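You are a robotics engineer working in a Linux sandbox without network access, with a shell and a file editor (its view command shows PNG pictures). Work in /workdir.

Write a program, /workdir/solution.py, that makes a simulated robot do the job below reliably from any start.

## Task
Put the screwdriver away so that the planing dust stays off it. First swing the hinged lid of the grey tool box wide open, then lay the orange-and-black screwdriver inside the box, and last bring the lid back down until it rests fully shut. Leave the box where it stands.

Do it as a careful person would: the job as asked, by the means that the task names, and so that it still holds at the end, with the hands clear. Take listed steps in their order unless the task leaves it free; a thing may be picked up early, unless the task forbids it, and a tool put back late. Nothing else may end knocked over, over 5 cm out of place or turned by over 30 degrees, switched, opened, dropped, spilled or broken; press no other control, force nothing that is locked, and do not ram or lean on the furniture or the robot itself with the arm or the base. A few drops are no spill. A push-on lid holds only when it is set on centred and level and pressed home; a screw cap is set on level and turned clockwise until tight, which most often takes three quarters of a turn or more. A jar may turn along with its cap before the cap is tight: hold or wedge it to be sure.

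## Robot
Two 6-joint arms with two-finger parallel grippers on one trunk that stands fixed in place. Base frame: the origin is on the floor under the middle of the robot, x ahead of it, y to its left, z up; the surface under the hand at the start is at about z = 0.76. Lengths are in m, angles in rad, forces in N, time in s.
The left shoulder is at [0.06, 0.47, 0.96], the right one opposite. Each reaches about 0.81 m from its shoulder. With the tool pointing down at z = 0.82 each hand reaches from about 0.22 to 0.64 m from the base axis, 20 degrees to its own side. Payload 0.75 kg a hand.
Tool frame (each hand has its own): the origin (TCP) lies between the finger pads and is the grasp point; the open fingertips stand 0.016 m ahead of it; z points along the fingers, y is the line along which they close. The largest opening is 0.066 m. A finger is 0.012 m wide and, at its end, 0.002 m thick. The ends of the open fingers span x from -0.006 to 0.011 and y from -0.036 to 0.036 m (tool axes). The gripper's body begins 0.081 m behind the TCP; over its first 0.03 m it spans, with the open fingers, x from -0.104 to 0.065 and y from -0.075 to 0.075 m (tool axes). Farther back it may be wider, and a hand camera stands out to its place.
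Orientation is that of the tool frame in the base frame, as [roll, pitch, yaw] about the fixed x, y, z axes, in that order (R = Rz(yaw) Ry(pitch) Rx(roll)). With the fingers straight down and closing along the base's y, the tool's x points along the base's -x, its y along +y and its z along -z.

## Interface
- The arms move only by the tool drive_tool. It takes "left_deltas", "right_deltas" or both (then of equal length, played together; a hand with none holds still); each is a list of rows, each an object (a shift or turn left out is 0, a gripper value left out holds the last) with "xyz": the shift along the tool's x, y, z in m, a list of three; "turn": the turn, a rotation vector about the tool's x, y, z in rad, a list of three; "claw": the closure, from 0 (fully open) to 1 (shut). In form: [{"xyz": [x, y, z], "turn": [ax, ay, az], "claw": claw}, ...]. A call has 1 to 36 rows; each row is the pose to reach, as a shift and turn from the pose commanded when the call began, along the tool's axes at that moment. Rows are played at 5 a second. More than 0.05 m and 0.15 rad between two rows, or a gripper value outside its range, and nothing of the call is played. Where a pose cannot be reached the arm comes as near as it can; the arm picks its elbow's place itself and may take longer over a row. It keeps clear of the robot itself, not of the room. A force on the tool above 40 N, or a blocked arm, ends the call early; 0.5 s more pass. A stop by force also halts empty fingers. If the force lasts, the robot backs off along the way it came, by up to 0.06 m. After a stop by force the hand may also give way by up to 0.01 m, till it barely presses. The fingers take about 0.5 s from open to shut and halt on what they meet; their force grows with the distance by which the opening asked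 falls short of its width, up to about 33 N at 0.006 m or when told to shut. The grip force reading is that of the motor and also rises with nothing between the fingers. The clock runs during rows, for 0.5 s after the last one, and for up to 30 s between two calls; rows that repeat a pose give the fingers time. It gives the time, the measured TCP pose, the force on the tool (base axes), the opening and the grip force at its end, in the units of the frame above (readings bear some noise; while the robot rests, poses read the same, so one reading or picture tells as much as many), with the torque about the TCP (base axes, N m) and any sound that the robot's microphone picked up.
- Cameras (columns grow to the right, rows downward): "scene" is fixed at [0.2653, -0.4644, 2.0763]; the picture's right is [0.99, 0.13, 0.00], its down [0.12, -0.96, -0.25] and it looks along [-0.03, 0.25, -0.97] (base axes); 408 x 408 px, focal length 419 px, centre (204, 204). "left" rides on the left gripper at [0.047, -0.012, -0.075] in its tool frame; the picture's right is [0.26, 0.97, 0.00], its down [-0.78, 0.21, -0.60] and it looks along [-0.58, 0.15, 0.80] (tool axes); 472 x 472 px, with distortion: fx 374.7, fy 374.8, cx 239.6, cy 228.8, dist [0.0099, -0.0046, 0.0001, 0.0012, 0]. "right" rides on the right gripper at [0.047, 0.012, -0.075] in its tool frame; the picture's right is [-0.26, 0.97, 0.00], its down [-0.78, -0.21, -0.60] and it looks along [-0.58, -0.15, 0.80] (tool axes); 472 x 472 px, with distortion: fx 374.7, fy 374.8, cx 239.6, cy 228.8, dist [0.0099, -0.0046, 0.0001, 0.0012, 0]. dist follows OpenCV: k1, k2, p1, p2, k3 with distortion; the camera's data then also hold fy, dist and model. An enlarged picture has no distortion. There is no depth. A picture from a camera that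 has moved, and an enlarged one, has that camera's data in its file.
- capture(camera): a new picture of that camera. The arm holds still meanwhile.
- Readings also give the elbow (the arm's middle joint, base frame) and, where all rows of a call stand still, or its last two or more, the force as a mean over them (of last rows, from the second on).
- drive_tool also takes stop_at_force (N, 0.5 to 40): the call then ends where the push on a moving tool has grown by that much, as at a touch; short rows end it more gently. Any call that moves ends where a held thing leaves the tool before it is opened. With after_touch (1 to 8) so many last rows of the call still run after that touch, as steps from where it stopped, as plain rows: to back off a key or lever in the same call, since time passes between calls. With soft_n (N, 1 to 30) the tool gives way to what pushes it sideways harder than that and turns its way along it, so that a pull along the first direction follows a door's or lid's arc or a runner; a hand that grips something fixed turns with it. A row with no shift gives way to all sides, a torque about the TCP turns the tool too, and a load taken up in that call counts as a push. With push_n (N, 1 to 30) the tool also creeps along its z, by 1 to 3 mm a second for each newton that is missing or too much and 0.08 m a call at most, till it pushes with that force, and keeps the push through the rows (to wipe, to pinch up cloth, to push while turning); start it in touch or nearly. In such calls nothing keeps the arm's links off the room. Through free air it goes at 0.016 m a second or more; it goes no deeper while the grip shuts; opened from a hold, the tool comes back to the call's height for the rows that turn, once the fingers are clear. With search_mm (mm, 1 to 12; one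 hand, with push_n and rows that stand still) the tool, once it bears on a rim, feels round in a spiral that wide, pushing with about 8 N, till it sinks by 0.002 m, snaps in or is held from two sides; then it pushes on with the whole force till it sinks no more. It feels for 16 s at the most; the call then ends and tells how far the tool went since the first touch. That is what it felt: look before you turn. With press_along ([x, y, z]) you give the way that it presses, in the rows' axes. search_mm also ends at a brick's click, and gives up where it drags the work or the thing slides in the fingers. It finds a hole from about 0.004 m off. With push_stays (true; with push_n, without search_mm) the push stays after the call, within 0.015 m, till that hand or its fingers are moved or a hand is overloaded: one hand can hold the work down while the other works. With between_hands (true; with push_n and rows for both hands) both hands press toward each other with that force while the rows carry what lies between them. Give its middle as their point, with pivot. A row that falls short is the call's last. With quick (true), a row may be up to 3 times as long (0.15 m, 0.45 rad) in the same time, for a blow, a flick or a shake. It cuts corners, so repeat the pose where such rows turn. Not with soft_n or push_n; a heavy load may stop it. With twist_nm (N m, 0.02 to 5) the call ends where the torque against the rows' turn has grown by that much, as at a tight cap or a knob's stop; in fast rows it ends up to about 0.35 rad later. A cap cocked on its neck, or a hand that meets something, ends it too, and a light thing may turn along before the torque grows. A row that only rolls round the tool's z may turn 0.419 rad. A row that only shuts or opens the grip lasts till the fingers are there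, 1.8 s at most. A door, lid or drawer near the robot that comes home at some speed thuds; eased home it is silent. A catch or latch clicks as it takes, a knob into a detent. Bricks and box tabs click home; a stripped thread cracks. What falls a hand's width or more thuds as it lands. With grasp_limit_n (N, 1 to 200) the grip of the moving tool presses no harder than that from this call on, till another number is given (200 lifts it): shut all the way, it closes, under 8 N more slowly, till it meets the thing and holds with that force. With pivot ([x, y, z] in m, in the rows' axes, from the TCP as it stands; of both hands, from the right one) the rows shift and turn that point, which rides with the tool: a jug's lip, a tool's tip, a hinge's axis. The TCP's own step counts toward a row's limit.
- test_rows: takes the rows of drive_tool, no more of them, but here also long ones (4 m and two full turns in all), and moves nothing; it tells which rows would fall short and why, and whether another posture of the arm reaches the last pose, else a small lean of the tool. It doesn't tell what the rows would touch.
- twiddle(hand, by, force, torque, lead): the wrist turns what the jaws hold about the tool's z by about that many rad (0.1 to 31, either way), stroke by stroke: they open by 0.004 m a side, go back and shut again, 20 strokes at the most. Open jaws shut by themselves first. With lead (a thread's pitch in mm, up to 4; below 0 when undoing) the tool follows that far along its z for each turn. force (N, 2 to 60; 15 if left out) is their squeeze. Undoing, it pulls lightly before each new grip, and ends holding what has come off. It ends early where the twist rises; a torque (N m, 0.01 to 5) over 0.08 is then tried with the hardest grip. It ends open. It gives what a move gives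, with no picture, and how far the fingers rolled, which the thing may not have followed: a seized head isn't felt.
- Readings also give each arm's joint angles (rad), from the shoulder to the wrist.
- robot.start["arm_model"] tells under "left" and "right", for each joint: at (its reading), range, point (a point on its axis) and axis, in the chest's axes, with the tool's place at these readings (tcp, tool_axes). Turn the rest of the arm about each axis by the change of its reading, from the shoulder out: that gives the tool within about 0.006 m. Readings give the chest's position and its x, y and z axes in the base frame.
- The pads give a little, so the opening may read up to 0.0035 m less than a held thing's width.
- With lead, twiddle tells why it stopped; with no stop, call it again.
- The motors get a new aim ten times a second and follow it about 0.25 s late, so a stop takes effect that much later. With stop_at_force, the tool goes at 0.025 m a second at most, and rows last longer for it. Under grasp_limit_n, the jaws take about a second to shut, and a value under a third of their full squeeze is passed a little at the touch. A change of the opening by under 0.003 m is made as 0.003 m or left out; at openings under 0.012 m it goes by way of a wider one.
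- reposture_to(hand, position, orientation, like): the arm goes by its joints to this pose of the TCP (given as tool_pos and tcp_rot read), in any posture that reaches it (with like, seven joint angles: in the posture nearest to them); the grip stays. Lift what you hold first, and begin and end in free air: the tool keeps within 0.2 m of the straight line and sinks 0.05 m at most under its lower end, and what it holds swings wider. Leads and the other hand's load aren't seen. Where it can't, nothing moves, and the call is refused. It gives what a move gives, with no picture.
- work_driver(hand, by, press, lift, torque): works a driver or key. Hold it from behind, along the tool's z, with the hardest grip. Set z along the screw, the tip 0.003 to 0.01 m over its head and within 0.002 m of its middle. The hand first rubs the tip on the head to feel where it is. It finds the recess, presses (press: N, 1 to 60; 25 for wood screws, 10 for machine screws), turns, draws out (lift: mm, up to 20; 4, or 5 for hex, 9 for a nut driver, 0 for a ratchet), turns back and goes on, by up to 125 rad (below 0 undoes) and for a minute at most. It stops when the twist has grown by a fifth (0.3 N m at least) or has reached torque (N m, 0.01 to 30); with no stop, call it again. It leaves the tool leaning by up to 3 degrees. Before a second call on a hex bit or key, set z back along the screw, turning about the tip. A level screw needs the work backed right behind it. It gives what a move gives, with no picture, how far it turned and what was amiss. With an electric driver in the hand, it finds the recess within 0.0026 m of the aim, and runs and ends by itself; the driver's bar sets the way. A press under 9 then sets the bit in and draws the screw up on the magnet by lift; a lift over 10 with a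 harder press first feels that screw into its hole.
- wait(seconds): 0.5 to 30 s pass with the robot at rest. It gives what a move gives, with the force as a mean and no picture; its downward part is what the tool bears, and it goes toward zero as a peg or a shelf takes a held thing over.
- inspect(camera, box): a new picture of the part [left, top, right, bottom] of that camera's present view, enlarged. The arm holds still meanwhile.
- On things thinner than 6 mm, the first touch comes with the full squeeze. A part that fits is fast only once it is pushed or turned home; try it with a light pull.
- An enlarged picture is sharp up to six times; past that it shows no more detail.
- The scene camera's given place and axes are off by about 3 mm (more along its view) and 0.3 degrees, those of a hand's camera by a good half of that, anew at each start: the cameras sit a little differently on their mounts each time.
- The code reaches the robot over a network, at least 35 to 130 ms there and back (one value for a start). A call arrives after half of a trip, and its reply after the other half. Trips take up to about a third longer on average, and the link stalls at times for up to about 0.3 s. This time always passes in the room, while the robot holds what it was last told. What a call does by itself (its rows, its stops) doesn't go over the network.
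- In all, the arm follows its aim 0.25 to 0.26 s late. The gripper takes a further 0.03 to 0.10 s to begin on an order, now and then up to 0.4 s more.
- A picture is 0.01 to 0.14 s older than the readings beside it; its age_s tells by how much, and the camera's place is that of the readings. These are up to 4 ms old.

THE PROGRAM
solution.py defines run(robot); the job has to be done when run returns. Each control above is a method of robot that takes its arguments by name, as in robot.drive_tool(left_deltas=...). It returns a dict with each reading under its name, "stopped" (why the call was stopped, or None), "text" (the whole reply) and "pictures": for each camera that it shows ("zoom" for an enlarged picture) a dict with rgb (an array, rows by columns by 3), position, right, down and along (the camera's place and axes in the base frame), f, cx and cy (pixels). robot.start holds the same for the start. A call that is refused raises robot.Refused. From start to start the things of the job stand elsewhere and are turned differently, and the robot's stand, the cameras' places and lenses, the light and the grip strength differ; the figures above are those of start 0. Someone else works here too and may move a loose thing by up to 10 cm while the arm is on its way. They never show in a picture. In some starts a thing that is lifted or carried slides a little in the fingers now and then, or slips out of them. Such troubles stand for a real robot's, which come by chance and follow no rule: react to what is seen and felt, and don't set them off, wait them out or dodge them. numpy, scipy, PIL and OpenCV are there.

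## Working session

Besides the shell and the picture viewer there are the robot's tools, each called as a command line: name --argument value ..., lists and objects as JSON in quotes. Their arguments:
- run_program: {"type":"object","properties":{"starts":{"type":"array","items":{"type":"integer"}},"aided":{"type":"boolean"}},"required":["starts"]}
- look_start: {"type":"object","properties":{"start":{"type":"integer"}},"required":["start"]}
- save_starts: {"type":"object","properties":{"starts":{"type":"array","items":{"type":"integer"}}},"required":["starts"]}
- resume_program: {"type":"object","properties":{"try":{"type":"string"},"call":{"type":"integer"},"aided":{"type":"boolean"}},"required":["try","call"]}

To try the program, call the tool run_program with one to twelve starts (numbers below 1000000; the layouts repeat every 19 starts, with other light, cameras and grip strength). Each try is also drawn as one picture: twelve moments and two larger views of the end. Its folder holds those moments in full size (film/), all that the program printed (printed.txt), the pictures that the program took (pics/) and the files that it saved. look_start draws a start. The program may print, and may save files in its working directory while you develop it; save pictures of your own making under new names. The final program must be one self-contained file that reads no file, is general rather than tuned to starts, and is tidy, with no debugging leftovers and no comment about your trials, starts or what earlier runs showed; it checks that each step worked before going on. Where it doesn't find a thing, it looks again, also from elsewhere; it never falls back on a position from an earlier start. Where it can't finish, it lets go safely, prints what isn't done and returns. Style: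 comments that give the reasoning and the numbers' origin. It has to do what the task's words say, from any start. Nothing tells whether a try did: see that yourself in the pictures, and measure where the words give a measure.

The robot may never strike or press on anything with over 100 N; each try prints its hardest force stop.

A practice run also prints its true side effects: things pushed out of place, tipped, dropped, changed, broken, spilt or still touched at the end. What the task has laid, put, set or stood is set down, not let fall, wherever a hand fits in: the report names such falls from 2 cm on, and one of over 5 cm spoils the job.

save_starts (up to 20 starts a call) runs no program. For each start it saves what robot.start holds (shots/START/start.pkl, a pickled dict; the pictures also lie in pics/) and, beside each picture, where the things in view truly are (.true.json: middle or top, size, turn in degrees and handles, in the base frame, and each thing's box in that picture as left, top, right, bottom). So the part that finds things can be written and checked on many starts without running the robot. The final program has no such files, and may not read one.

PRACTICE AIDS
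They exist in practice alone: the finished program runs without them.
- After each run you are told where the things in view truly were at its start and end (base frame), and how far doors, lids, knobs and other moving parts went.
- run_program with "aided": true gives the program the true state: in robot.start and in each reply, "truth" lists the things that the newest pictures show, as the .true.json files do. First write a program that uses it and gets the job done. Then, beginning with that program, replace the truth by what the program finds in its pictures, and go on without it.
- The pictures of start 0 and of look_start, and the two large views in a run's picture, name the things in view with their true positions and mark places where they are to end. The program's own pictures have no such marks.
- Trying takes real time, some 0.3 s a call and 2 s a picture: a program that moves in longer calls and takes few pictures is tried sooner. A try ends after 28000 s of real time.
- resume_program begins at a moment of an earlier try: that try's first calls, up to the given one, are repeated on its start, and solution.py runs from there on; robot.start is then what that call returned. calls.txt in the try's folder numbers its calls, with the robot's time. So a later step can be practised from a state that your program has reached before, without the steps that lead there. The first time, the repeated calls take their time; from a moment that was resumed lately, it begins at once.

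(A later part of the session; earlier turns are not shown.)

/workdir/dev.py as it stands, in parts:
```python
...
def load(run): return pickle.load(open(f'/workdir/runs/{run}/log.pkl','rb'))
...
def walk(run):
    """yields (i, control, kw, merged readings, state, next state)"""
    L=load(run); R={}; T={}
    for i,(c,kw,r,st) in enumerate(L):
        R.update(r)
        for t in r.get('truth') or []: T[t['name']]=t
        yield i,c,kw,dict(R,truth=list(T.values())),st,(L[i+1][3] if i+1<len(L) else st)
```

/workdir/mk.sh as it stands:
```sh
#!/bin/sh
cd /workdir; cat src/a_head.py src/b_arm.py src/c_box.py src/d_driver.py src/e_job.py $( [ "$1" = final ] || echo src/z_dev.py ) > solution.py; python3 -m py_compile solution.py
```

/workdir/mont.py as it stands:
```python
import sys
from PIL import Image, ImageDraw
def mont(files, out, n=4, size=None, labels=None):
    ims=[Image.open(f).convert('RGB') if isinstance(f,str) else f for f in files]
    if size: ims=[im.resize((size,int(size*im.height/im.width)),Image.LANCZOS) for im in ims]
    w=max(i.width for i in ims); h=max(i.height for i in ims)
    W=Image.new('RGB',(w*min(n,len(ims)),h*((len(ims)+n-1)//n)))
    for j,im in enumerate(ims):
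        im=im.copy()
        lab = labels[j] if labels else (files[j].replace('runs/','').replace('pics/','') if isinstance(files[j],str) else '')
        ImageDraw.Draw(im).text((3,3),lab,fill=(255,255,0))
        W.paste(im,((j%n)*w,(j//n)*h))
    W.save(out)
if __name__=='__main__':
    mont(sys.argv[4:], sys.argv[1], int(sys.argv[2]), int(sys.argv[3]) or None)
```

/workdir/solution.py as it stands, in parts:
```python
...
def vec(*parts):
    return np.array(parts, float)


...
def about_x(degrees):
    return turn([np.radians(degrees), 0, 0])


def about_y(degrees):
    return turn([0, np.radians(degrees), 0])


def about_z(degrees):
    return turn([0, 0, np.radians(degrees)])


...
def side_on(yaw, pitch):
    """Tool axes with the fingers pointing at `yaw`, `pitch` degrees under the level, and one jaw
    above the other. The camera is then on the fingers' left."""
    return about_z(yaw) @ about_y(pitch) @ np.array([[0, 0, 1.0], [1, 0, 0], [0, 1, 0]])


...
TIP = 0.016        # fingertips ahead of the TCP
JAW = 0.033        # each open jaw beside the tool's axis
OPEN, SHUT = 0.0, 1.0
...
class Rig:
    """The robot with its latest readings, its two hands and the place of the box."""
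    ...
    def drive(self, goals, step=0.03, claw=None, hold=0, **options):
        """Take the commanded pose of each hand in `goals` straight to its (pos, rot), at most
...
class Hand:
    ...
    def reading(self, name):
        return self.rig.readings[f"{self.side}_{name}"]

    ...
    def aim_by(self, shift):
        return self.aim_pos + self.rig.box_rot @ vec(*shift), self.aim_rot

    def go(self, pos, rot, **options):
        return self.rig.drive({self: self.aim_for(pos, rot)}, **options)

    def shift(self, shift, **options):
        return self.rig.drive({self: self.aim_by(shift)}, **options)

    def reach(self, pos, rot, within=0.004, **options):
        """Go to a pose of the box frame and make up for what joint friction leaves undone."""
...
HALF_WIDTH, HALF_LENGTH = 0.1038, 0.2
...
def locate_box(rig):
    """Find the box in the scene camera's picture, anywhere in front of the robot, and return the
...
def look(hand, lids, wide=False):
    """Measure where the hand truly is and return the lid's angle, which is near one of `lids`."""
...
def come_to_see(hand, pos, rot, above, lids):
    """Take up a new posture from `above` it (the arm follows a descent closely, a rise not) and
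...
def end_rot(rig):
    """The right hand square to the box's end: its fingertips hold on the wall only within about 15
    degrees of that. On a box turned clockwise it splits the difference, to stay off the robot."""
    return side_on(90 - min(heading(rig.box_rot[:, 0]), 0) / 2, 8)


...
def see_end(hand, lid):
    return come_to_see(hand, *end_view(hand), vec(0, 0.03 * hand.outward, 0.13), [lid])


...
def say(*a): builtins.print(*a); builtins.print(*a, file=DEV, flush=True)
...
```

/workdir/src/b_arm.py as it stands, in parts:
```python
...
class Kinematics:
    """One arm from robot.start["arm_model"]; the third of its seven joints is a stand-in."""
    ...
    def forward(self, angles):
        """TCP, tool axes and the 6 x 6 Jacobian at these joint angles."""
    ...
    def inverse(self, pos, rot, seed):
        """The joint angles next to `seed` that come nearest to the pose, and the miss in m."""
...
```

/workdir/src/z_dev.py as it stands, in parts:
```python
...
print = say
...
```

```bash
cd /workdir
cat > exp23.py <<'E'

def tip_pose(tip, rot, side):
    return vec(*tip) - rot @ vec(0, side * JAW, TIP), rot
def _run(robot):
    rig = Rig(robot); left, right = rig.left, rig.right
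    locate_box(rig)
    see_end(left, 0)
    rot = side_on(-90, 8) @ about_z(180)
    pos = vec(-0.08, HALF_LENGTH, 0.1) - rot[:, 2] * TIP
    left.go(pos + [0, 0.04, 0.02], rot); look(left, [0])
    left.reach(pos + [0, 0.001, 0], rot, within=0.002, claw=SHUT, step=0.008)
    hold_rot = end_rot(rig)
    come_to_see(right, vec(-0.07, -0.286, 0.145), hold_rot, vec(0, -0.01, 0.17), [0])
    S = [1]
    def show(tag):
        tip = right.pos + right.rot @ vec(0, S[0] * right.gap / 2, TIP)
        say(tag, (tip * 1000).round(1), 'lag', ((right.aim_pos - right.read_pos) * 1000).round(0), 'F', np.round(right.reading('force')), 'p%.0f' % -np.degrees(np.arcsin(right.rot[2, 2])), 'span %.1f' % ((left.pos[1] - tip[1]) * 1000), TRUTH['tool box']['centre'][:2], TRUTH['tool box lid']['now'])
    def squeeze(d, dz=0): return rig.drive({left: left.aim_by([0, -d, 0]), right: right.aim_by([0, d, dz])}, step=0.003)
    def approach(rot, side, z0):
        S[0] = side
        pos, _ = tip_pose((-0.083, -HALF_LENGTH, z0), rot, side)
        right.go(pos + [0, -0.03, 0.03], rot, claw=OPEN); look(right, [0], wide=True)
        right.go(pos + [0, -0.02, 0.008], rot, step=0.01); look(right, [0])
        right.go(pos + [0, -0.006, 0], rot, step=0.005)
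        right.go(pos + [0, -0.004, 0], rot, step=0.005); show('free')
    def pitch(deg):
        tipv = vec(0, S[0] * JAW, TIP)
        r = right.aim_rot @ about_x(-deg)
        return rig.drive({right: (right.aim_pos + right.aim_rot @ tipv - r @ tipv, r)}, step=0.003)
    approach(side_on(90, 30), 1, 0.128)
    right.shift([0, 0.008, 0], step=0.003); show('touch')
    for k in range(4): right.shift([0, 0, -0.003], step=0.003); show('down')
    squeeze(0.004); show('sq')
    for k in range(5): pitch(5); show('pitch')
    for k in range(4):
        ok = squeeze(0.003); show('sq')
        if not ok: break
    rig.drive({left: left.aim_by([0, 0.014 if ok else 0, 0]), right: right.aim_by([0, -0.04, 0])}, step=0.008)
    if TRUTH['tool box lid']['now'] > 1: return
    approach(side_on(90, 8), -1, 0.129)
    for k in range(7):
        right.shift([0, 0.004, 0], step=0.003)
        ok = squeeze(0.014); show('probe')
        if TRUTH['tool box lid']['now'] > 0.15 or not ok: break
        squeeze(-0.014); right.shift([0, -0.004, -0.0012], step=0.003)
    for k in range(3):
        ok = squeeze(0.003); show('sq')
        if not ok: break
E
./mk.sh; cat exp23.py >> solution.py
```

```text
(no output)
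```

run_program --starts '[2]' --aided true

```text
start 2: the program ran to its end; ended at 50 s after 40 calls; force stops 2, the hardest at 47 N; side effects: tool box is still touched; tool box lid is still touched; picture: runs/037_start2/film.png
truly, at the start (base frame, m): tool box lid middle [0.363, 0.057, 0.927], turned to -0.0 degrees (shut 0.0, open 105.0); cross screwdriver middle [0.422, -0.384, 0.775], turned -98.0 degrees; tool box middle [0.364, 0.057, 0.821], turned -86.0 degrees
truly, at the end (base frame, m): tool box lid middle [0.376, 0.058, 0.927], turned to -0.0 degrees (shut 0.0, open 105.0); cross screwdriver middle [0.422, -0.384, 0.775], turned -98.0 degrees; tool box middle [0.377, 0.058, 0.822], turned -87.0 degrees
truly, parts that move: tool box lid turns from 0 (shut) to 105 (open) degrees: -0 at the start, -0 to -0 on the way, -0 at the end
free [ -83.2 -203.7  128.5] lag [2. 2. 2.] F [-9. -4.  4.] p30 span 420.3 [0.364, 0.057] -0.0
touch [ -80.3 -202.6  126.2] lag [-1.  9.  4.] F [ -7. -17.   6.] p30 span 419.7 [0.364, 0.058] -0.0
down [ -79.7 -202.4  123.1] lag [-1.  9.  4.] F [ -8. -19.   7.] p30 span 419.5 [0.364, 0.058] -0.0
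down [ -79.5 -201.6  120.7] lag [-2.  8.  4.] F [-10. -18.   9.] p30 span 419.2 [0.364, 0.058] 0.0
down [ -79.1 -201.4  120.8] lag [-2.  8.  1.] F [-11. -19.  13.] p30 span 419.4 [0.364, 0.059] 0.0
down [ -77.2 -201.6  120.4] lag [-4.  8. -1.] F [-11. -22.  16.] p30 span 420.0 [0.365, 0.059] -0.0
sq [ -77.  -201.7  120.5] lag [-5. 12. -2.] F [-12. -32.  16.] p30 span 420.1 [0.365, 0.059] -0.0
pitch [ -69.2 -203.2  120.1] lag [-12.  13.  -1.] F [ -2. -29.  14.] p25 span 421.6 [0.365, 0.059] -0.0
pitch [ -68.4 -204.8  119.2] lag [-13.  15.  -0.] F [ -0. -32.  14.] p20 span 423.1 [0.365, 0.059] -0.0
pitch [ -70.8 -205.2  118. ] lag [-10.  15.   1.] F [ -5. -32.  13.] p15 span 423.5 [0.365, 0.059] -0.0
pitch [ -68.7 -206.5  117. ] lag [-12.  17.   2.] F [ -7. -35.  11.] p10 span 425.0 [0.365, 0.059] -0.0
pitch [ -68.7 -206.9  116.2] lag [-11.  17.   4.] F [ -6. -34.  10.] p5 span 425.3 [0.365, 0.059] -0.0
sq [ -67.4 -207.   116. ] lag [0. 0. 0.] F [-0.  0.  0.] p5 span 425.6 [0.366, 0.059] -0.0
free [ -81.5 -202.7  130. ] lag [ 0.  1. -6.] F [-1. -3.  5.] p8 span 421.5 [0.366, 0.059] -0.0
probe [ -75.9 -203.1  128.1] lag [0. 0. 0.] F [2. 2. 1.] p8 span 422.3 [0.373, 0.059] -0.0
sq [ -76.  -203.1  128. ] lag [-0.  3.  0.] F [-1. -9.  2.] p8 span 421.6 [0.373, 0.059] -0.0
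sq [ -75.  -203.3  128.1] lag [-1.  6.  0.] F [ -4. -19.   3.] p8 span 421.7 [0.375, 0.058] -0.0
sq [ -73.1 -204.   127.9] lag [-3. 10.  0.] F [ -4. -29.   6.] p8 span 422.0 [0.377, 0.058] -0.0
```

```bash
cd /workdir && cat > /tmp/k.py <<'E'
exec(open('/workdir/dev.py').read())
rows={'left':[], 'right':[]}
for run in ['036_start2','037_start2','034_start2']+['035_start%d'%s for s in (2,3,4,9,12,13,15,16)]:
    L=load(run); S=L[0][2]
    kin={s:Kinematics(S['arm_model'][s],np.array(S['chest position'])) for s in rows}
    for i,c,kw,R,st,nx in walk(run):
        if c!='drive_tool' or R['stopped'] or 'out of reach' in R['text']: continue
        for s in rows:
            if s+'_deltas' not in kw: continue
            q=np.array(R[s+'_joint angles'])[Kinematics.JOINTS]
            p,Rm,J=kin[s].forward(q)
            rp=np.array(R[s+'_tool_pos']); rr=Rotation.from_euler('xyz',R[s+'_tcp_rot']).as_matrix()
            ap,ar=st[s][2],st[s][3]
            qc,miss=kin[s].inverse(p+ap-rp, ar@rr.T@Rm, q)
            F=np.array(R[s+'_force']);T=np.array(R[s+'_wrist_torque'])
            rows[s].append((qc-q,J,F,T,run,i))
from PIL import ImageDraw
im=Image.new('RGB',(1500,520),'white'); d=ImageDraw.Draw(im)
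for k,s in enumerate(rows):
    dq=np.array([r[0] for r in rows[s]]); tau=np.array([-r[1].T@np.r_[r[2],r[3]] for r in rows[s]])
    for j in range(6):
        c=np.polyfit(dq[:,j],tau[:,j],1); print(s,j,'K',c.round(2),'res',np.std(tau[:,j]-np.polyval(c,dq[:,j])).round(2),'sd dq',np.degrees(dq[:,j].std()).round(2))
        x0,y0=125+250*j,130+260*k; d.line([x0-120,y0,x0+120,y0],fill='grey'); d.line([x0,y0-120,x0,y0+120],fill='grey')
        sx=110/np.abs(dq[:,j]).max(); sy=110/np.abs(tau[:,j]).max()
        for a,b in zip(dq[:,j],tau[:,j]): d.ellipse([x0+a*sx-1,y0-b*sy-1,x0+a*sx+1,y0-b*sy+1],fill='blue')
        d.text((x0-120,y0-125),'%s %d max %.1f deg %.1f Nm'%(s,j,np.degrees(110/sx),110/sy),fill='black')
im.save('view/stiff.png')
# alternative: reading = linear map of dq through pinv of position Jacobian
for name,f in (('pinv',lambda J:np.linalg.pinv(J[:3].T)),('first3',lambda J:np.c_[np.linalg.inv(J[:3,:3].T),np.zeros((3,3))]),('full',lambda J:np.linalg.inv(J.T)[:3])):
    A=[];b=[]
    for s in rows:
        for dq,J,F,T,_,_ in rows[s]: M=f(J); A.append(np.c_[-M*dq,-M]); b.append(F)
    A=np.vstack(A);b=np.concatenate(b); x=np.linalg.lstsq(A,b,rcond=None)[0]; print(name,x.round(1),np.std(A@x-b))
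E
python3 /tmp/k.py
```

```text
left 0 K [174.3    0.31] res 1.92 sd dq 0.67
left 1 K [141.65   1.5 ] res 1.18 sd dq 1.71
left 2 K [286.79   0.65] res 1.22 sd dq 0.69
left 3 K [88.07  0.18] res 1.1 sd dq 1.16
left 4 K [139.09  -0.5 ] res 2.15 sd dq 0.33
left 5 K [13.37 -0.03] res 0.08 sd dq 0.85
right 0 K [139.93  -0.31] res 1.19 sd dq 0.94
right 1 K [146.76   1.18] res 1.59 sd dq 0.68
right 2 K [211.03   0.19] res 0.82 sd dq 0.44
right 3 K [38.49  0.32] res 0.88 sd dq 0.41
right 4 K [113.64  -1.06] res 1.53 sd dq 0.41
right 5 K [3.53 0.03] res 0.07 sd dq 0.4
pinv [   170.4    167.7    261.7    131.7    148.6 -61991.7     -0.1     -0.       1.5      1.1     -2.7   -437.8] 4.216956927497334
first3 [156.9 124.1 230.6  -0.   -0.    0.   -0.2   1.    0.1   0.    0.    0. ] 4.4991280201643375
full [146.2 125.6 239.2  18.1  34.2  19.7  -0.8   1.    0.1   0.9  -0.2   0.3] 3.952678418713772
```

View /workdir/view/stiff.png

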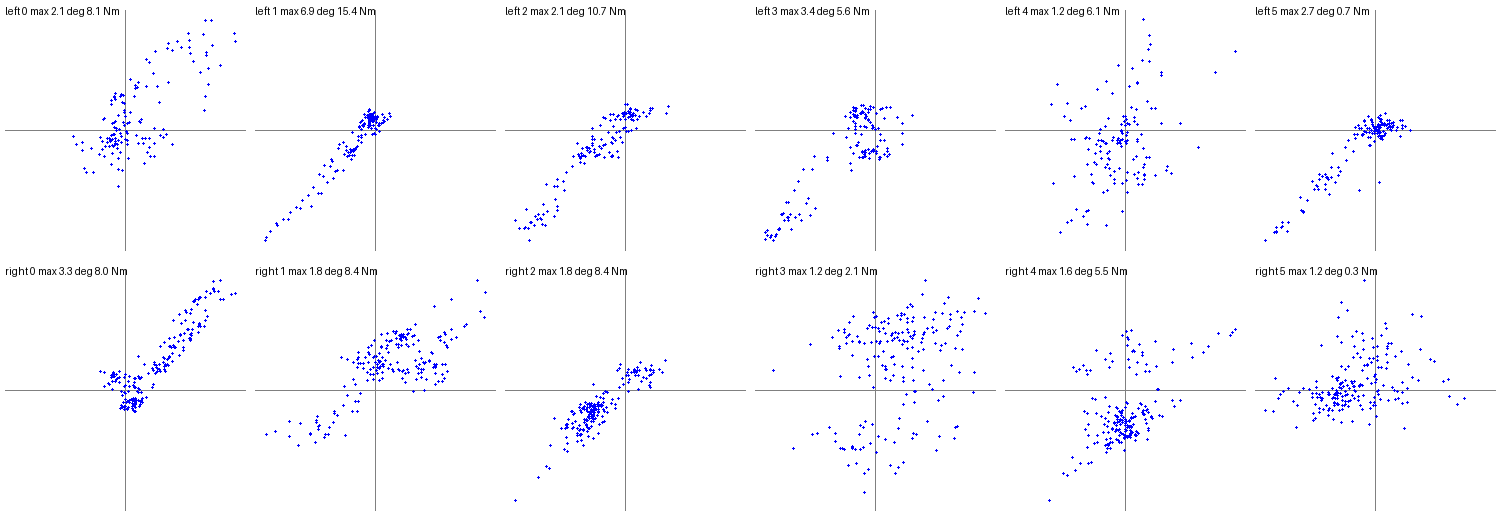

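```bash
cd /workdir && cat > /tmp/k2.py <<'E'
exec(open('/workdir/dev.py').read())
for run,rng in (('036_start2',range(14,30)),('036_start2',range(52,66)),('036_start2',range(86,99)),('037_start2',range(14,41))):
    L=load(run); S=L[0][2]
    kin={s:Kinematics(S['arm_model'][s],np.array(S['chest position'])) for s in ('left','right')}
    print(run)
    for i,c,kw,R,st,nx in walk(run):
        if c!='drive_tool' or i not in rng: continue
        o=''
        for s in ('left','right'):
            q=np.array(R[s+'_joint angles'])[Kinematics.JOINTS]
            p,Rm,J=kin[s].forward(q)
            rp=np.array(R[s+'_tool_pos']); rr=Rotation.from_euler('xyz',R[s+'_tcp_rot']).as_matrix()
            ap,ar=st[s][2],st[s][3]
            qc,miss=kin[s].inverse(p+ap-rp, ar@rr.T@Rm, q)
            o+=' %s y%.1f dq %s F %s'%(s[0],rp[1]*1000,np.degrees(qc-q).round(1)[:5],np.round(R[s+'_force']).astype(int))
        print(i,o,'S' if R['stopped'] else '')
E
python3 /tmp/k2.py
```

```text
036_start2
14  l y272.1 dq [-0.2 -1.2  0.1 -0.1  0.4] F [  0  -2 -12] r y-214.9 dq [ 0.1 -1.6 -0.8 -0.2 -0.2] F [  0  -2 -10] 
16  l y272.1 dq [-0.2 -1.1  0.1 -0.1  0.4] F [  0  -1 -10] r y-202.4 dq [ 0.1  0.5 -0.9  0.3  0.3] F [-8 -5  4] 
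18  l y272.1 dq [-0.2 -1.1  0.1 -0.1  0.4] F [  0  -1 -10] r y-187.2 dq [ 0.1  0.  -0.7  0.1  0.3] F [-7 -2  5] 
19  l y272.2 dq [-0.1 -1.1  0.1 -0.1  0.4] F [ 1  0 -9] r y-186.4 dq [ 0.3 -0.4 -0.5  0.2  0. ] F [-8 -6  4] 
20  l y273.0 dq [ 0.1 -1.   0.1 -0.   0.5] F [  0   2 -10] r y-183.1 dq [ 1.2 -0.1 -0.9  0.3 -0.2] F [ -7 -15   5] 
21  l y273.8 dq [ 0.3 -0.9  0.1  0.2  0.6] F [ 0  6 -9] r y-183.0 dq [ 1.2 -0.1 -0.8  0.3 -0.1] F [ -8 -17   6] 
22  l y274.3 dq [ 0.4 -0.9  0.1  0.2  0.6] F [-1  7 -9] r y-183.0 dq [ 1.2 -0.3 -0.6  0.4  0.1] F [ -8 -17   8] 
23  l y274.1 dq [ 0.3 -0.9  0.1  0.1  0.6] F [ 0  6 -9] r y-183.0 dq [ 1.2  0.1 -0.6  0.7  0.2] F [ -4 -14   7] 
24  l y274.3 dq [ 0.4 -0.9  0.1  0.   0.6] F [ 0  7 -6] r y-182.9 dq [ 1.1 -0.2 -0.6  0.5  0.2] F [ -6 -14   8] 
25  l y274.6 dq [ 0.5 -0.9  0.1  0.1  0.6] F [-1  9 -8] r y-182.6 dq [ 1.2  0.1 -0.6  0.5  0.1] F [ -6 -16  12] 
26  l y274.6 dq [ 0.5 -0.8  0.1  0.1  0.8] F [ 0  8 -9] r y-182.6 dq [ 1.3  0.4 -0.4  0.3  0.1] F [ -6 -15  13] 
27  l y275.3 dq [ 0.6 -0.9 -0.   0.2  0.7] F [ 0 10 -8] r y-182.3 dq [ 1.4  0.7 -0.5  0.  -0.3] F [ -7 -21  17] 
28  l y275.7 dq [ 0.8 -0.9  0.   0.2  0.7] F [ 0 12 -8] r y-181.8 dq [ 1.3  1.  -0.5 -0.2 -0.4] F [ -6 -22  20] 
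29  l y275.8 dq [ 0.8 -0.9  0.   0.2  0.7] F [ 0 12 -8] r y-181.7 dq [ 1.5  1.3 -0.4 -0.  -0.8] F [-10 -24  23] 
036_start2
52  l y278.3 dq [ 1.4 -0.9  0.   0.4  0.6] F [-2  6  1] r y-189.9 dq [-0.6  0.7  0.2 -0.7  0.5] F [4 3 3] 
53  l y278.1 dq [ 1.4 -0.9  0.   0.3  0.6] F [-1  5  2] r y-200.2 dq [-0.4 -0.8  0.4 -0.1  0.2] F [  7   3 -12] 
55  l y278.0 dq [ 1.4 -0.9  0.   0.4  0.6] F [-1  5  1] r y-192.1 dq [-0.   1.  -0.5  0.1  0.5] F [-7 -3  7] 
57  l y278.0 dq [ 1.4 -0.9  0.   0.4  0.6] F [0 4 2] r y-174.4 dq [-0.   0.8 -0.4  0.1  0.2] F [-7 -4  7] 
58  l y278.0 dq [ 1.4 -0.9  0.   0.4  0.6] F [-1  5  2] r y-171.5 dq [-0.1  0.8 -0.1  0.   0.1] F [-7 -4  6] 
59  l y279.4 dq [ 1.7 -1.1  0.   0.4  0.5] F [-1 11  1] r y-168.1 dq [ 1.5  0.7 -0.6  0.5 -0.2] F [-11 -25  11] 
60  l y279.9 dq [ 1.8 -1.1 -0.   0.4  0.5] F [-1 12  2] r y-167.6 dq [ 1.4  1.2 -0.6  0.3 -0.2] F [-10 -24  16] 
61  l y279.8 dq [ 1.8 -1.1 -0.   0.4  0.5] F [-2 13  2] r y-167.2 dq [ 1.4  1.  -0.4  0.  -0.3] F [ -6 -19  14] 
62  l y279.8 dq [ 1.8 -1.1 -0.   0.4  0.5] F [-1 12  3] r y-167.1 dq [ 1.3  1.1 -0.5 -0.  -0.3] F [ -8 -18  14] 
63  l y279.7 dq [ 1.8 -1.1 -0.   0.4  0.5] F [-1 11  2] r y-166.9 dq [ 1.3  1.1 -0.5 -0.  -0.2] F [ -6 -19  15] 
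64  l y279.7 dq [ 1.8 -1.1 -0.   0.4  0.5] F [-1 11  2] r y-166.9 dq [ 1.3  1.1 -0.5  0.1 -0.2] F [ -8 -18  14] 
65  l y278.3 dq [ 1.4 -1.1  0.   0.4  0.5] F [0 6 3] r y-184.9 dq [-0.5  0.4  0.4 -0.2  0.5] F [4 3 3] 
036_start2
86  l y284.5 dq [ 3.  -1.1  0.1  0.7  0.5] F [-1  6  2] r y-152.3 dq [-0.2 -0.9  0.2 -0.1  0.1] F [ 8  8 -9] 
87  l y284.4 dq [ 3.  -1.1  0.1  0.7  0.5] F [-1  6  1] r y-168.7 dq [-0.1 -0.8 -1.  -0.7  0.1] F [ -1   2 -10] 
89  l y284.3 dq [ 3.  -1.1  0.1  0.7  0.5] F [0 5 1] r y-157.5 dq [ 0.4  1.  -1.  -0.3 -0.2] F [-9 -7  2] 
91  l y284.3 dq [ 3.  -1.2  0.1  0.7  0.3] F [-2  5  2] r y-140.0 dq [ 0.3  1.1 -1.  -0.2 -0.4] F [-8 -9  3] 
92  l y284.2 dq [ 2.9 -1.2  0.1  0.7  0.4] F [-1  6  1] r y-139.5 dq [ 0.4  1.  -1.  -0.2 -0.6] F [ -7 -10   4] 
93  l y286.3 dq [ 3.5 -1.1  0.   0.8  0.5] F [-2 17  3] r y-134.3 dq [ 2.8  0.6 -1.8  0.5  0.7] F [ -8 -36   4] 
94  l y287.1 dq [ 3.6 -1.2  0.   0.8  0.5] F [-2 20  2] r y-133.3 dq [ 2.8  0.8 -1.4  1.2  1. ] F [ -5 -33   6] 
95  l y287.8 dq [ 3.8 -1.2  0.   0.9  0.5] F [-2 21  1] r y-132.5 dq [ 2.6  0.8 -1.2  0.8  1.3] F [ -4 -32   7] 
96  l y288.1 dq [ 3.9 -1.2  0.   0.8  0.5] F [-3 22  2] r y-132.0 dq [ 2.6  0.9 -1.   0.9  1.5] F [ -3 -29  10] 
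97  l y288.3 dq [ 4.  -1.2  0.1  0.9  0.5] F [-4 21  2] r y-131.8 dq [ 2.7  0.7 -0.9  0.7  1.6] F [  1 -23   9] 
98  l y288.3 dq [ 4.  -1.2  0.1  0.9  0.5] F [-4 24  3] r y-131.7 dq [ 2.6  0.9 -1.   0.6  1.6] F [  1 -26  11] 
037_start2
15  l y272.2 dq [ 0.2 -0.3 -0.2  0.  -0.1] F [-2  0  6] r y-186.6 dq [ 0.3 -0.1 -0.5  0.2  0.1] F [-8 -5  5] 
16  l y272.2 dq [ 0.2 -0.3 -0.2  0.  -0.1] F [-1  2  6] r y-185.1 dq [ 0.3 -0.1 -0.4  0.4 -0.1] F [-9 -4  4] 
17  l y272.8 dq [ 0.4 -0.3 -0.1  0.1 -0.1] F [-2  5  6] r y-183.7 dq [ 1.4 -0.  -0.7  0.8 -0. ] F [ -7 -17   6] 
18  l y272.8 dq [ 0.3 -0.4 -0.2 -0.1 -0.1] F [-2  6  7] r y-183.5 dq [ 1.3  0.1 -0.7  0.8  0.3] F [ -8 -19   7] 
19  l y273.3 dq [ 0.5 -0.3 -0.2 -0.   0. ] F [-2  8  6] r y-182.8 dq [ 1.2  0.1 -0.5  0.9  0.3] F [-10 -18   9] 
20  l y273.8 dq [ 0.6 -0.3 -0.1  0.1  0. ] F [-1 10  7] r y-182.5 dq [ 1.3  0.4 -0.4  0.9  0.1] F [-11 -19  13] 
21  l y274.2 dq [ 0.7 -0.4 -0.1  0.1  0. ] F [-2 10  6] r y-182.5 dq [ 1.4  0.6 -0.4  0.6 -0. ] F [-11 -22  16] 
22  l y274.2 dq [ 1.8 -0.4 -0.3  1.2  0. ] F [-4 28  7] r y-182.5 dq [ 2.2  0.6 -0.7  1.1 -0.5] F [-12 -32  16] 
23  l y274.1 dq [ 1.8 -0.4 -0.3  1.   0. ] F [-5 29  6] r y-181.6 dq [ 2.5  0.6 -0.2  0.4  0.3] F [ -2 -29  14] 
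24  l y274.1 dq [ 1.8 -0.4 -0.3  1.   0. ] F [-5 29  7] r y-181.0 dq [ 2.8  0.5 -0.4  0.4  0.4] F [  0 -32  14] 
25  l y274.1 dq [ 1.8 -0.4 -0.3  1.   0. ] F [-4 29  6] r y-179.4 dq [ 2.9  0.4 -0.7  0.7  0.3] F [ -5 -32  13] 
26  l y274.2 dq [ 1.8 -0.4 -0.3  1.   0. ] F [-4 29  7] r y-178.0 dq [ 3.2 -0.  -0.8  0.3  0. ] F [ -7 -35  11] 
27  l y274.2 dq [ 1.8 -0.4 -0.3  1.   0. ] F [-4 28  6] r y-175.9 dq [ 3.3  0.  -1.   0.4  0.3] F [ -6 -34  10] 
28  l y274.5 dq [ 2.7 -0.4 -0.4  1.6 -0. ] F [ 0 -1  2] r y-175.7 dq [ 3.8 -0.3 -0.9  0.7 -0.2] F [0 0 0] S
29  l y274.6 dq [ 0.  -0.1  0.   0.  -0.1] F [ 0 -1  3] r y-213.9 dq [-0.3 -0.3  0.2 -0.2  0.1] F [ 6  2 -6] 
30  l y274.6 dq [ 0.  -0.1  0.   0.  -0.1] F [ 0 -1  3] r y-195.8 dq [ 0.4 -0.9 -0.   0.1 -0.4] F [10  0 -9] 
32  l y274.6 dq [ 0.  -0.1 -0.   0.  -0.1] F [0 0 3] r y-186.8 dq [ 0.3  1.1 -0.7  0.5  0.4] F [-9 -3  6] 
34  l y274.6 dq [ 0.  -0.1 -0.   0.  -0.1] F [0 0 3] r y-172.7 dq [ 0.4  1.2 -0.3  0.9  0. ] F [-6 -5  6] 
35  l y274.6 dq [ 0.1 -0.1  0.1  0.2 -0.1] F [-1 -1  2] r y-169.4 dq [ 0.3  1.  -0.   0.6 -0.1] F [-1 -3  5] 
36  l y274.7 dq [ 0.1 -0.1  0.   0.1 -0.1] F [0 0 2] r y-168.0 dq [ 0.7  0.9 -0.4  0.9 -0.3] F [ -4 -10   8] 
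37  l y275.4 dq [ 4.1 -0.1 -0.2  2.4 -0. ] F [-2  0  4] r y-169.2 dq [ 3.6  1.4 -1.3  2.1 -0.7] F [2 2 1] S
38  l y274.7 dq [ 0.7  0.  -0.   0.7  0. ] F [-4 14 -1] r y-169.2 dq [ 0.6  0.1 -0.2  0.5 -0.3] F [-1 -9  2] 
39  l y274.8 dq [ 1.5 -0.  -0.2  0.8 -0. ] F [-3 24  0] r y-169.3 dq [ 1.2  0.1 -0.3  0.9 -0.5] F [ -4 -19   3] 
40  l y274.6 dq [ 2.1  0.1 -0.2  0.9  0.1] F [-2 32  1] r y-169.8 dq [ 1.8  0.3 -0.6  0.9 -0.4] F [ -4 -29   6] 
```

```bash
cd /workdir
cat > exp24.py <<'E'

def _run(robot):
    rig = Rig(robot); left, right = rig.left, rig.right
    locate_box(rig)
    see_end(left, 0)
    rot = side_on(-90, 8) @ about_z(180)
    pos = vec(-0.08, HALF_LENGTH, 0.1) - rot[:, 2] * TIP
    left.go(pos + [0, 0.04, 0.02], rot); look(left, [0])
    left.reach(pos + [0, 0.001, 0], rot, within=0.002, claw=SHUT, step=0.008)
    hold_rot = end_rot(rig)
    come_to_see(right, vec(-0.07, -0.286, 0.145), hold_rot, vec(0, -0.01, 0.17), [0])
    S = [1]
    def lid(): return TRUTH['tool box lid']['now']
    def show(tag):
        tip = right.pos + right.rot @ vec(0, S[0] * right.gap / 2, TIP); e = right.rot[:, 0]
        say(tag, (tip * 1000).round(1), 'F', np.round(right.reading('force')), 'Ty', right.reading('wrist_torque')[1], 'edge %.1f %.1f' % tuple(np.degrees(np.arcsin(e[1:]))), lid())
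    def squeeze(d, dz=0): return rig.drive({left: left.aim_by([0, -d, 0]), right: right.aim_by([0, d, dz])}, step=0.003)
    def approach(rot, side, z0):
        S[0] = side
        pos = vec(-0.086, -HALF_LENGTH, z0) - rot @ vec(0, side * JAW, TIP)
        right.go(pos + [0, -0.03, 0.03], rot, claw=OPEN); look(right, [0], wide=True)
        right.go(pos + [0, -0.02, 0.008], rot, step=0.01); look(right, [0])
        right.go(pos + [0, -0.006, 0], rot, step=0.005)
        right.go(pos + [0, -0.004, 0], rot, step=0.005)
    def twist(deg):
        tipv = vec(0, S[0] * JAW, TIP)
        r = rig.box_rot @ about_y(deg) @ rig.box_rot.T @ right.aim_rot
        return rig.drive({right: (right.aim_pos + right.aim_rot @ tipv - r @ tipv, r)}, step=0.003)
    for name, pitch, side in (('upper30', 30, 1), ('upper18', 18, 1), ('lower20', 20, -1)):
        say('---', name)
        approach(side_on(90, pitch), side, 0.127)
        right.shift([0, 0.007, 0], step=0.003); show('touch')
        for k in range(6):
            z = right.pos[2]
            right.shift([0, 0, -0.003], step=0.003); show('down')
            if right.pos[2] > z - 0.001 and k > 1: break
        squeeze(0.004, 0.003); show('sq')
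        for k in range(7):
            if not twist(3): break
            show('tw')
            if lid() > 1: return
        rig.drive({left: left.aim_by([0, 0.004, 0]), right: right.aim_by([0, -0.04, 0])}, step=0.008)
E
./mk.sh; cat exp24.py >> solution.py
```

```text
(no output)
```

run_program --starts '[2]' --aided true

```text
start 2: the program ran to its end; ended at 77 s after 69 calls; force stops 0; side effects: tool box lid is still touched; picture: runs/038_start2/film.png
truly, at the start (base frame, m): tool box lid middle [0.363, 0.057, 0.927], turned to -0.0 degrees (shut 0.0, open 105.0); cross screwdriver middle [0.422, -0.384, 0.775], turned -98.0 degrees; tool box middle [0.364, 0.057, 0.821], turned -86.0 degrees
truly, at the end (base frame, m): tool box lid middle [0.365, 0.043, 0.927], turned to -0.0 degrees (shut 0.0, open 105.0); cross screwdriver middle [0.422, -0.384, 0.775], turned -98.0 degrees; tool box middle [0.366, 0.043, 0.822], turned -84.0 degrees
truly, parts that move: tool box lid turns from 0 (shut) to 105 (open) degrees: -0 at the start, -0 to 0.1 on the way, -0 at the end
-78.7 -201.7  120.6] F [-11. -26.  10.] Ty -0.03 edge 1.1 -0.1 -0.0
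tw [ -77.2 -201.7  120.6] F [ -7. -22.   9.] Ty -0.3 edge 1.8 2.3 0.0
tw [ -78.  -201.6  120.1] F [ -8. -21.   9.] Ty -0.18 edge 2.2 5.6 0.0
tw [ -80.4 -200.8  115.1] F [ -8. -18.   4.] Ty -0.16 edge 2.0 8.7 -0.0
tw [ -82.6 -200.7  114. ] F [-10. -18.   4.] Ty -0.2 edge 2.3 11.6 -0.0
tw [ -82.7 -200.2  114.5] F [-11. -17.   5.] Ty -0.18 edge 2.2 14.4 -0.0
tw [ -83.4 -199.8  113.4] F [-10. -18.   5.] Ty -0.23 edge 2.8 17.6 -0.0
tw [ -83.4 -199.8  113.8] F [ -9. -17.   3.] Ty -0.24 edge 3.2 20.4 -0.0
--- upper18
touch [ -85.9 -200.7  127.5] F [ -8. -13.   7.] Ty -0.04 edge 0.1 -0.6 -0.0
down [ -85.1 -200.7  126.5] F [-10. -14.  12.] Ty -0.11 edge 0.1 -0.9 -0.0
down [ -84.4 -200.6  124.6] F [ -8. -11.  12.] Ty -0.09 edge 0.1 -0.7 -0.0
down [ -84.  -200.9  121.8] F [ -9. -14.  13.] Ty -0.1 edge 0.2 -0.8 -0.0
down [ -83.9 -200.7  119.4] F [ -8. -11.  12.] Ty -0.04 edge 0.1 -0.6 -0.0
down [ -83.7 -200.8  119.3] F [ -9. -13.  17.] Ty -0.15 edge 0.1 -1.0 -0.0
sq [ -83.8 -200.8  118.7] F [-11. -24.  13.] Ty -0.16 edge 0.1 -1.1 -0.0
tw [ -83.2 -200.7  119.2] F [ -8. -23.  10.] Ty -0.31 edge 0.3 1.4 -0.0
tw [ -83.4 -200.3  119. ] F [-10. -24.  10.] Ty -0.33 edge 0.8 4.5 -0.0
tw [ -82.5 -200.5  116.6] F [ -9. -20.   8.] Ty -0.07 edge 1.4 8.2 -0.0
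tw [ -82.5 -199.8  111. ] F [ -8. -17.   5.] Ty -0.06 edge 2.3 11.5 -0.0
tw [ -83.4 -199.4  110.2] F [ -7. -14.   4.] Ty -0.09 edge 2.5 14.6 -0.0
tw [ -84.1 -199.2  109. ] F [ -6. -14.   2.] Ty -0.12 edge 2.8 17.8 -0.0
tw [ -84.5 -198.7  107.8] F [ -7. -15.   2.] Ty -0.13 edge 3.1 20.7 -0.0
--- lower20
touch [ -84.4 -203.2  124.3] F [ -8. -16.   8.] Ty 0.01 edge 0.8 0.2 -0.0
down [ -82.9 -203.2  124.4] F [ -5. -13.  12.] Ty 0.03 edge 1.1 -0.0 -0.0
down [ -80.3 -203.1  124.4] F [ -8. -17.  17.] Ty 0.01 edge 1.6 -0.3 -0.0
down [ -78.8 -203.2  124.4] F [ -9. -19.  20.] Ty 0.08 edge 1.7 -0.4 -0.0
sq [ -77.  -203.4  124.1] F [ -4. -28.  13.] Ty -0.02 edge 2.2 -0.2 -0.0
tw [ -77.9 -203.1  124.2] F [-10. -27.  16.] Ty 0.02 edge 2.1 2.1 0.0
tw [ -77.3 -202.5  124.5] F [ -8. -23.  16.] Ty -0.08 edge 2.5 4.7 0.1
tw [ -79.6 -203.2  119.2] F [-10. -23.  10.] Ty -0.18 edge 2.5 8.0 -0.0
tw [ -81.9 -202.7  119.9] F [-13. -23.  12.] Ty -0.4 edge 2.0 10.4 -0.0
tw [ -82.6 -202.4  120.5] F [-14. -25.  14.] Ty -0.63 edge 1.5 12.1 -0.0
tw [ -82.9 -202.   121.9] F [-13. -26.  14.] Ty -0.56 edge 1.5 14.9 -0.0
tw [ -82.9 -202.   123.1] F [-16. -26.  18.] Ty -0.58 edge 2.2 17.9 -0.0
```

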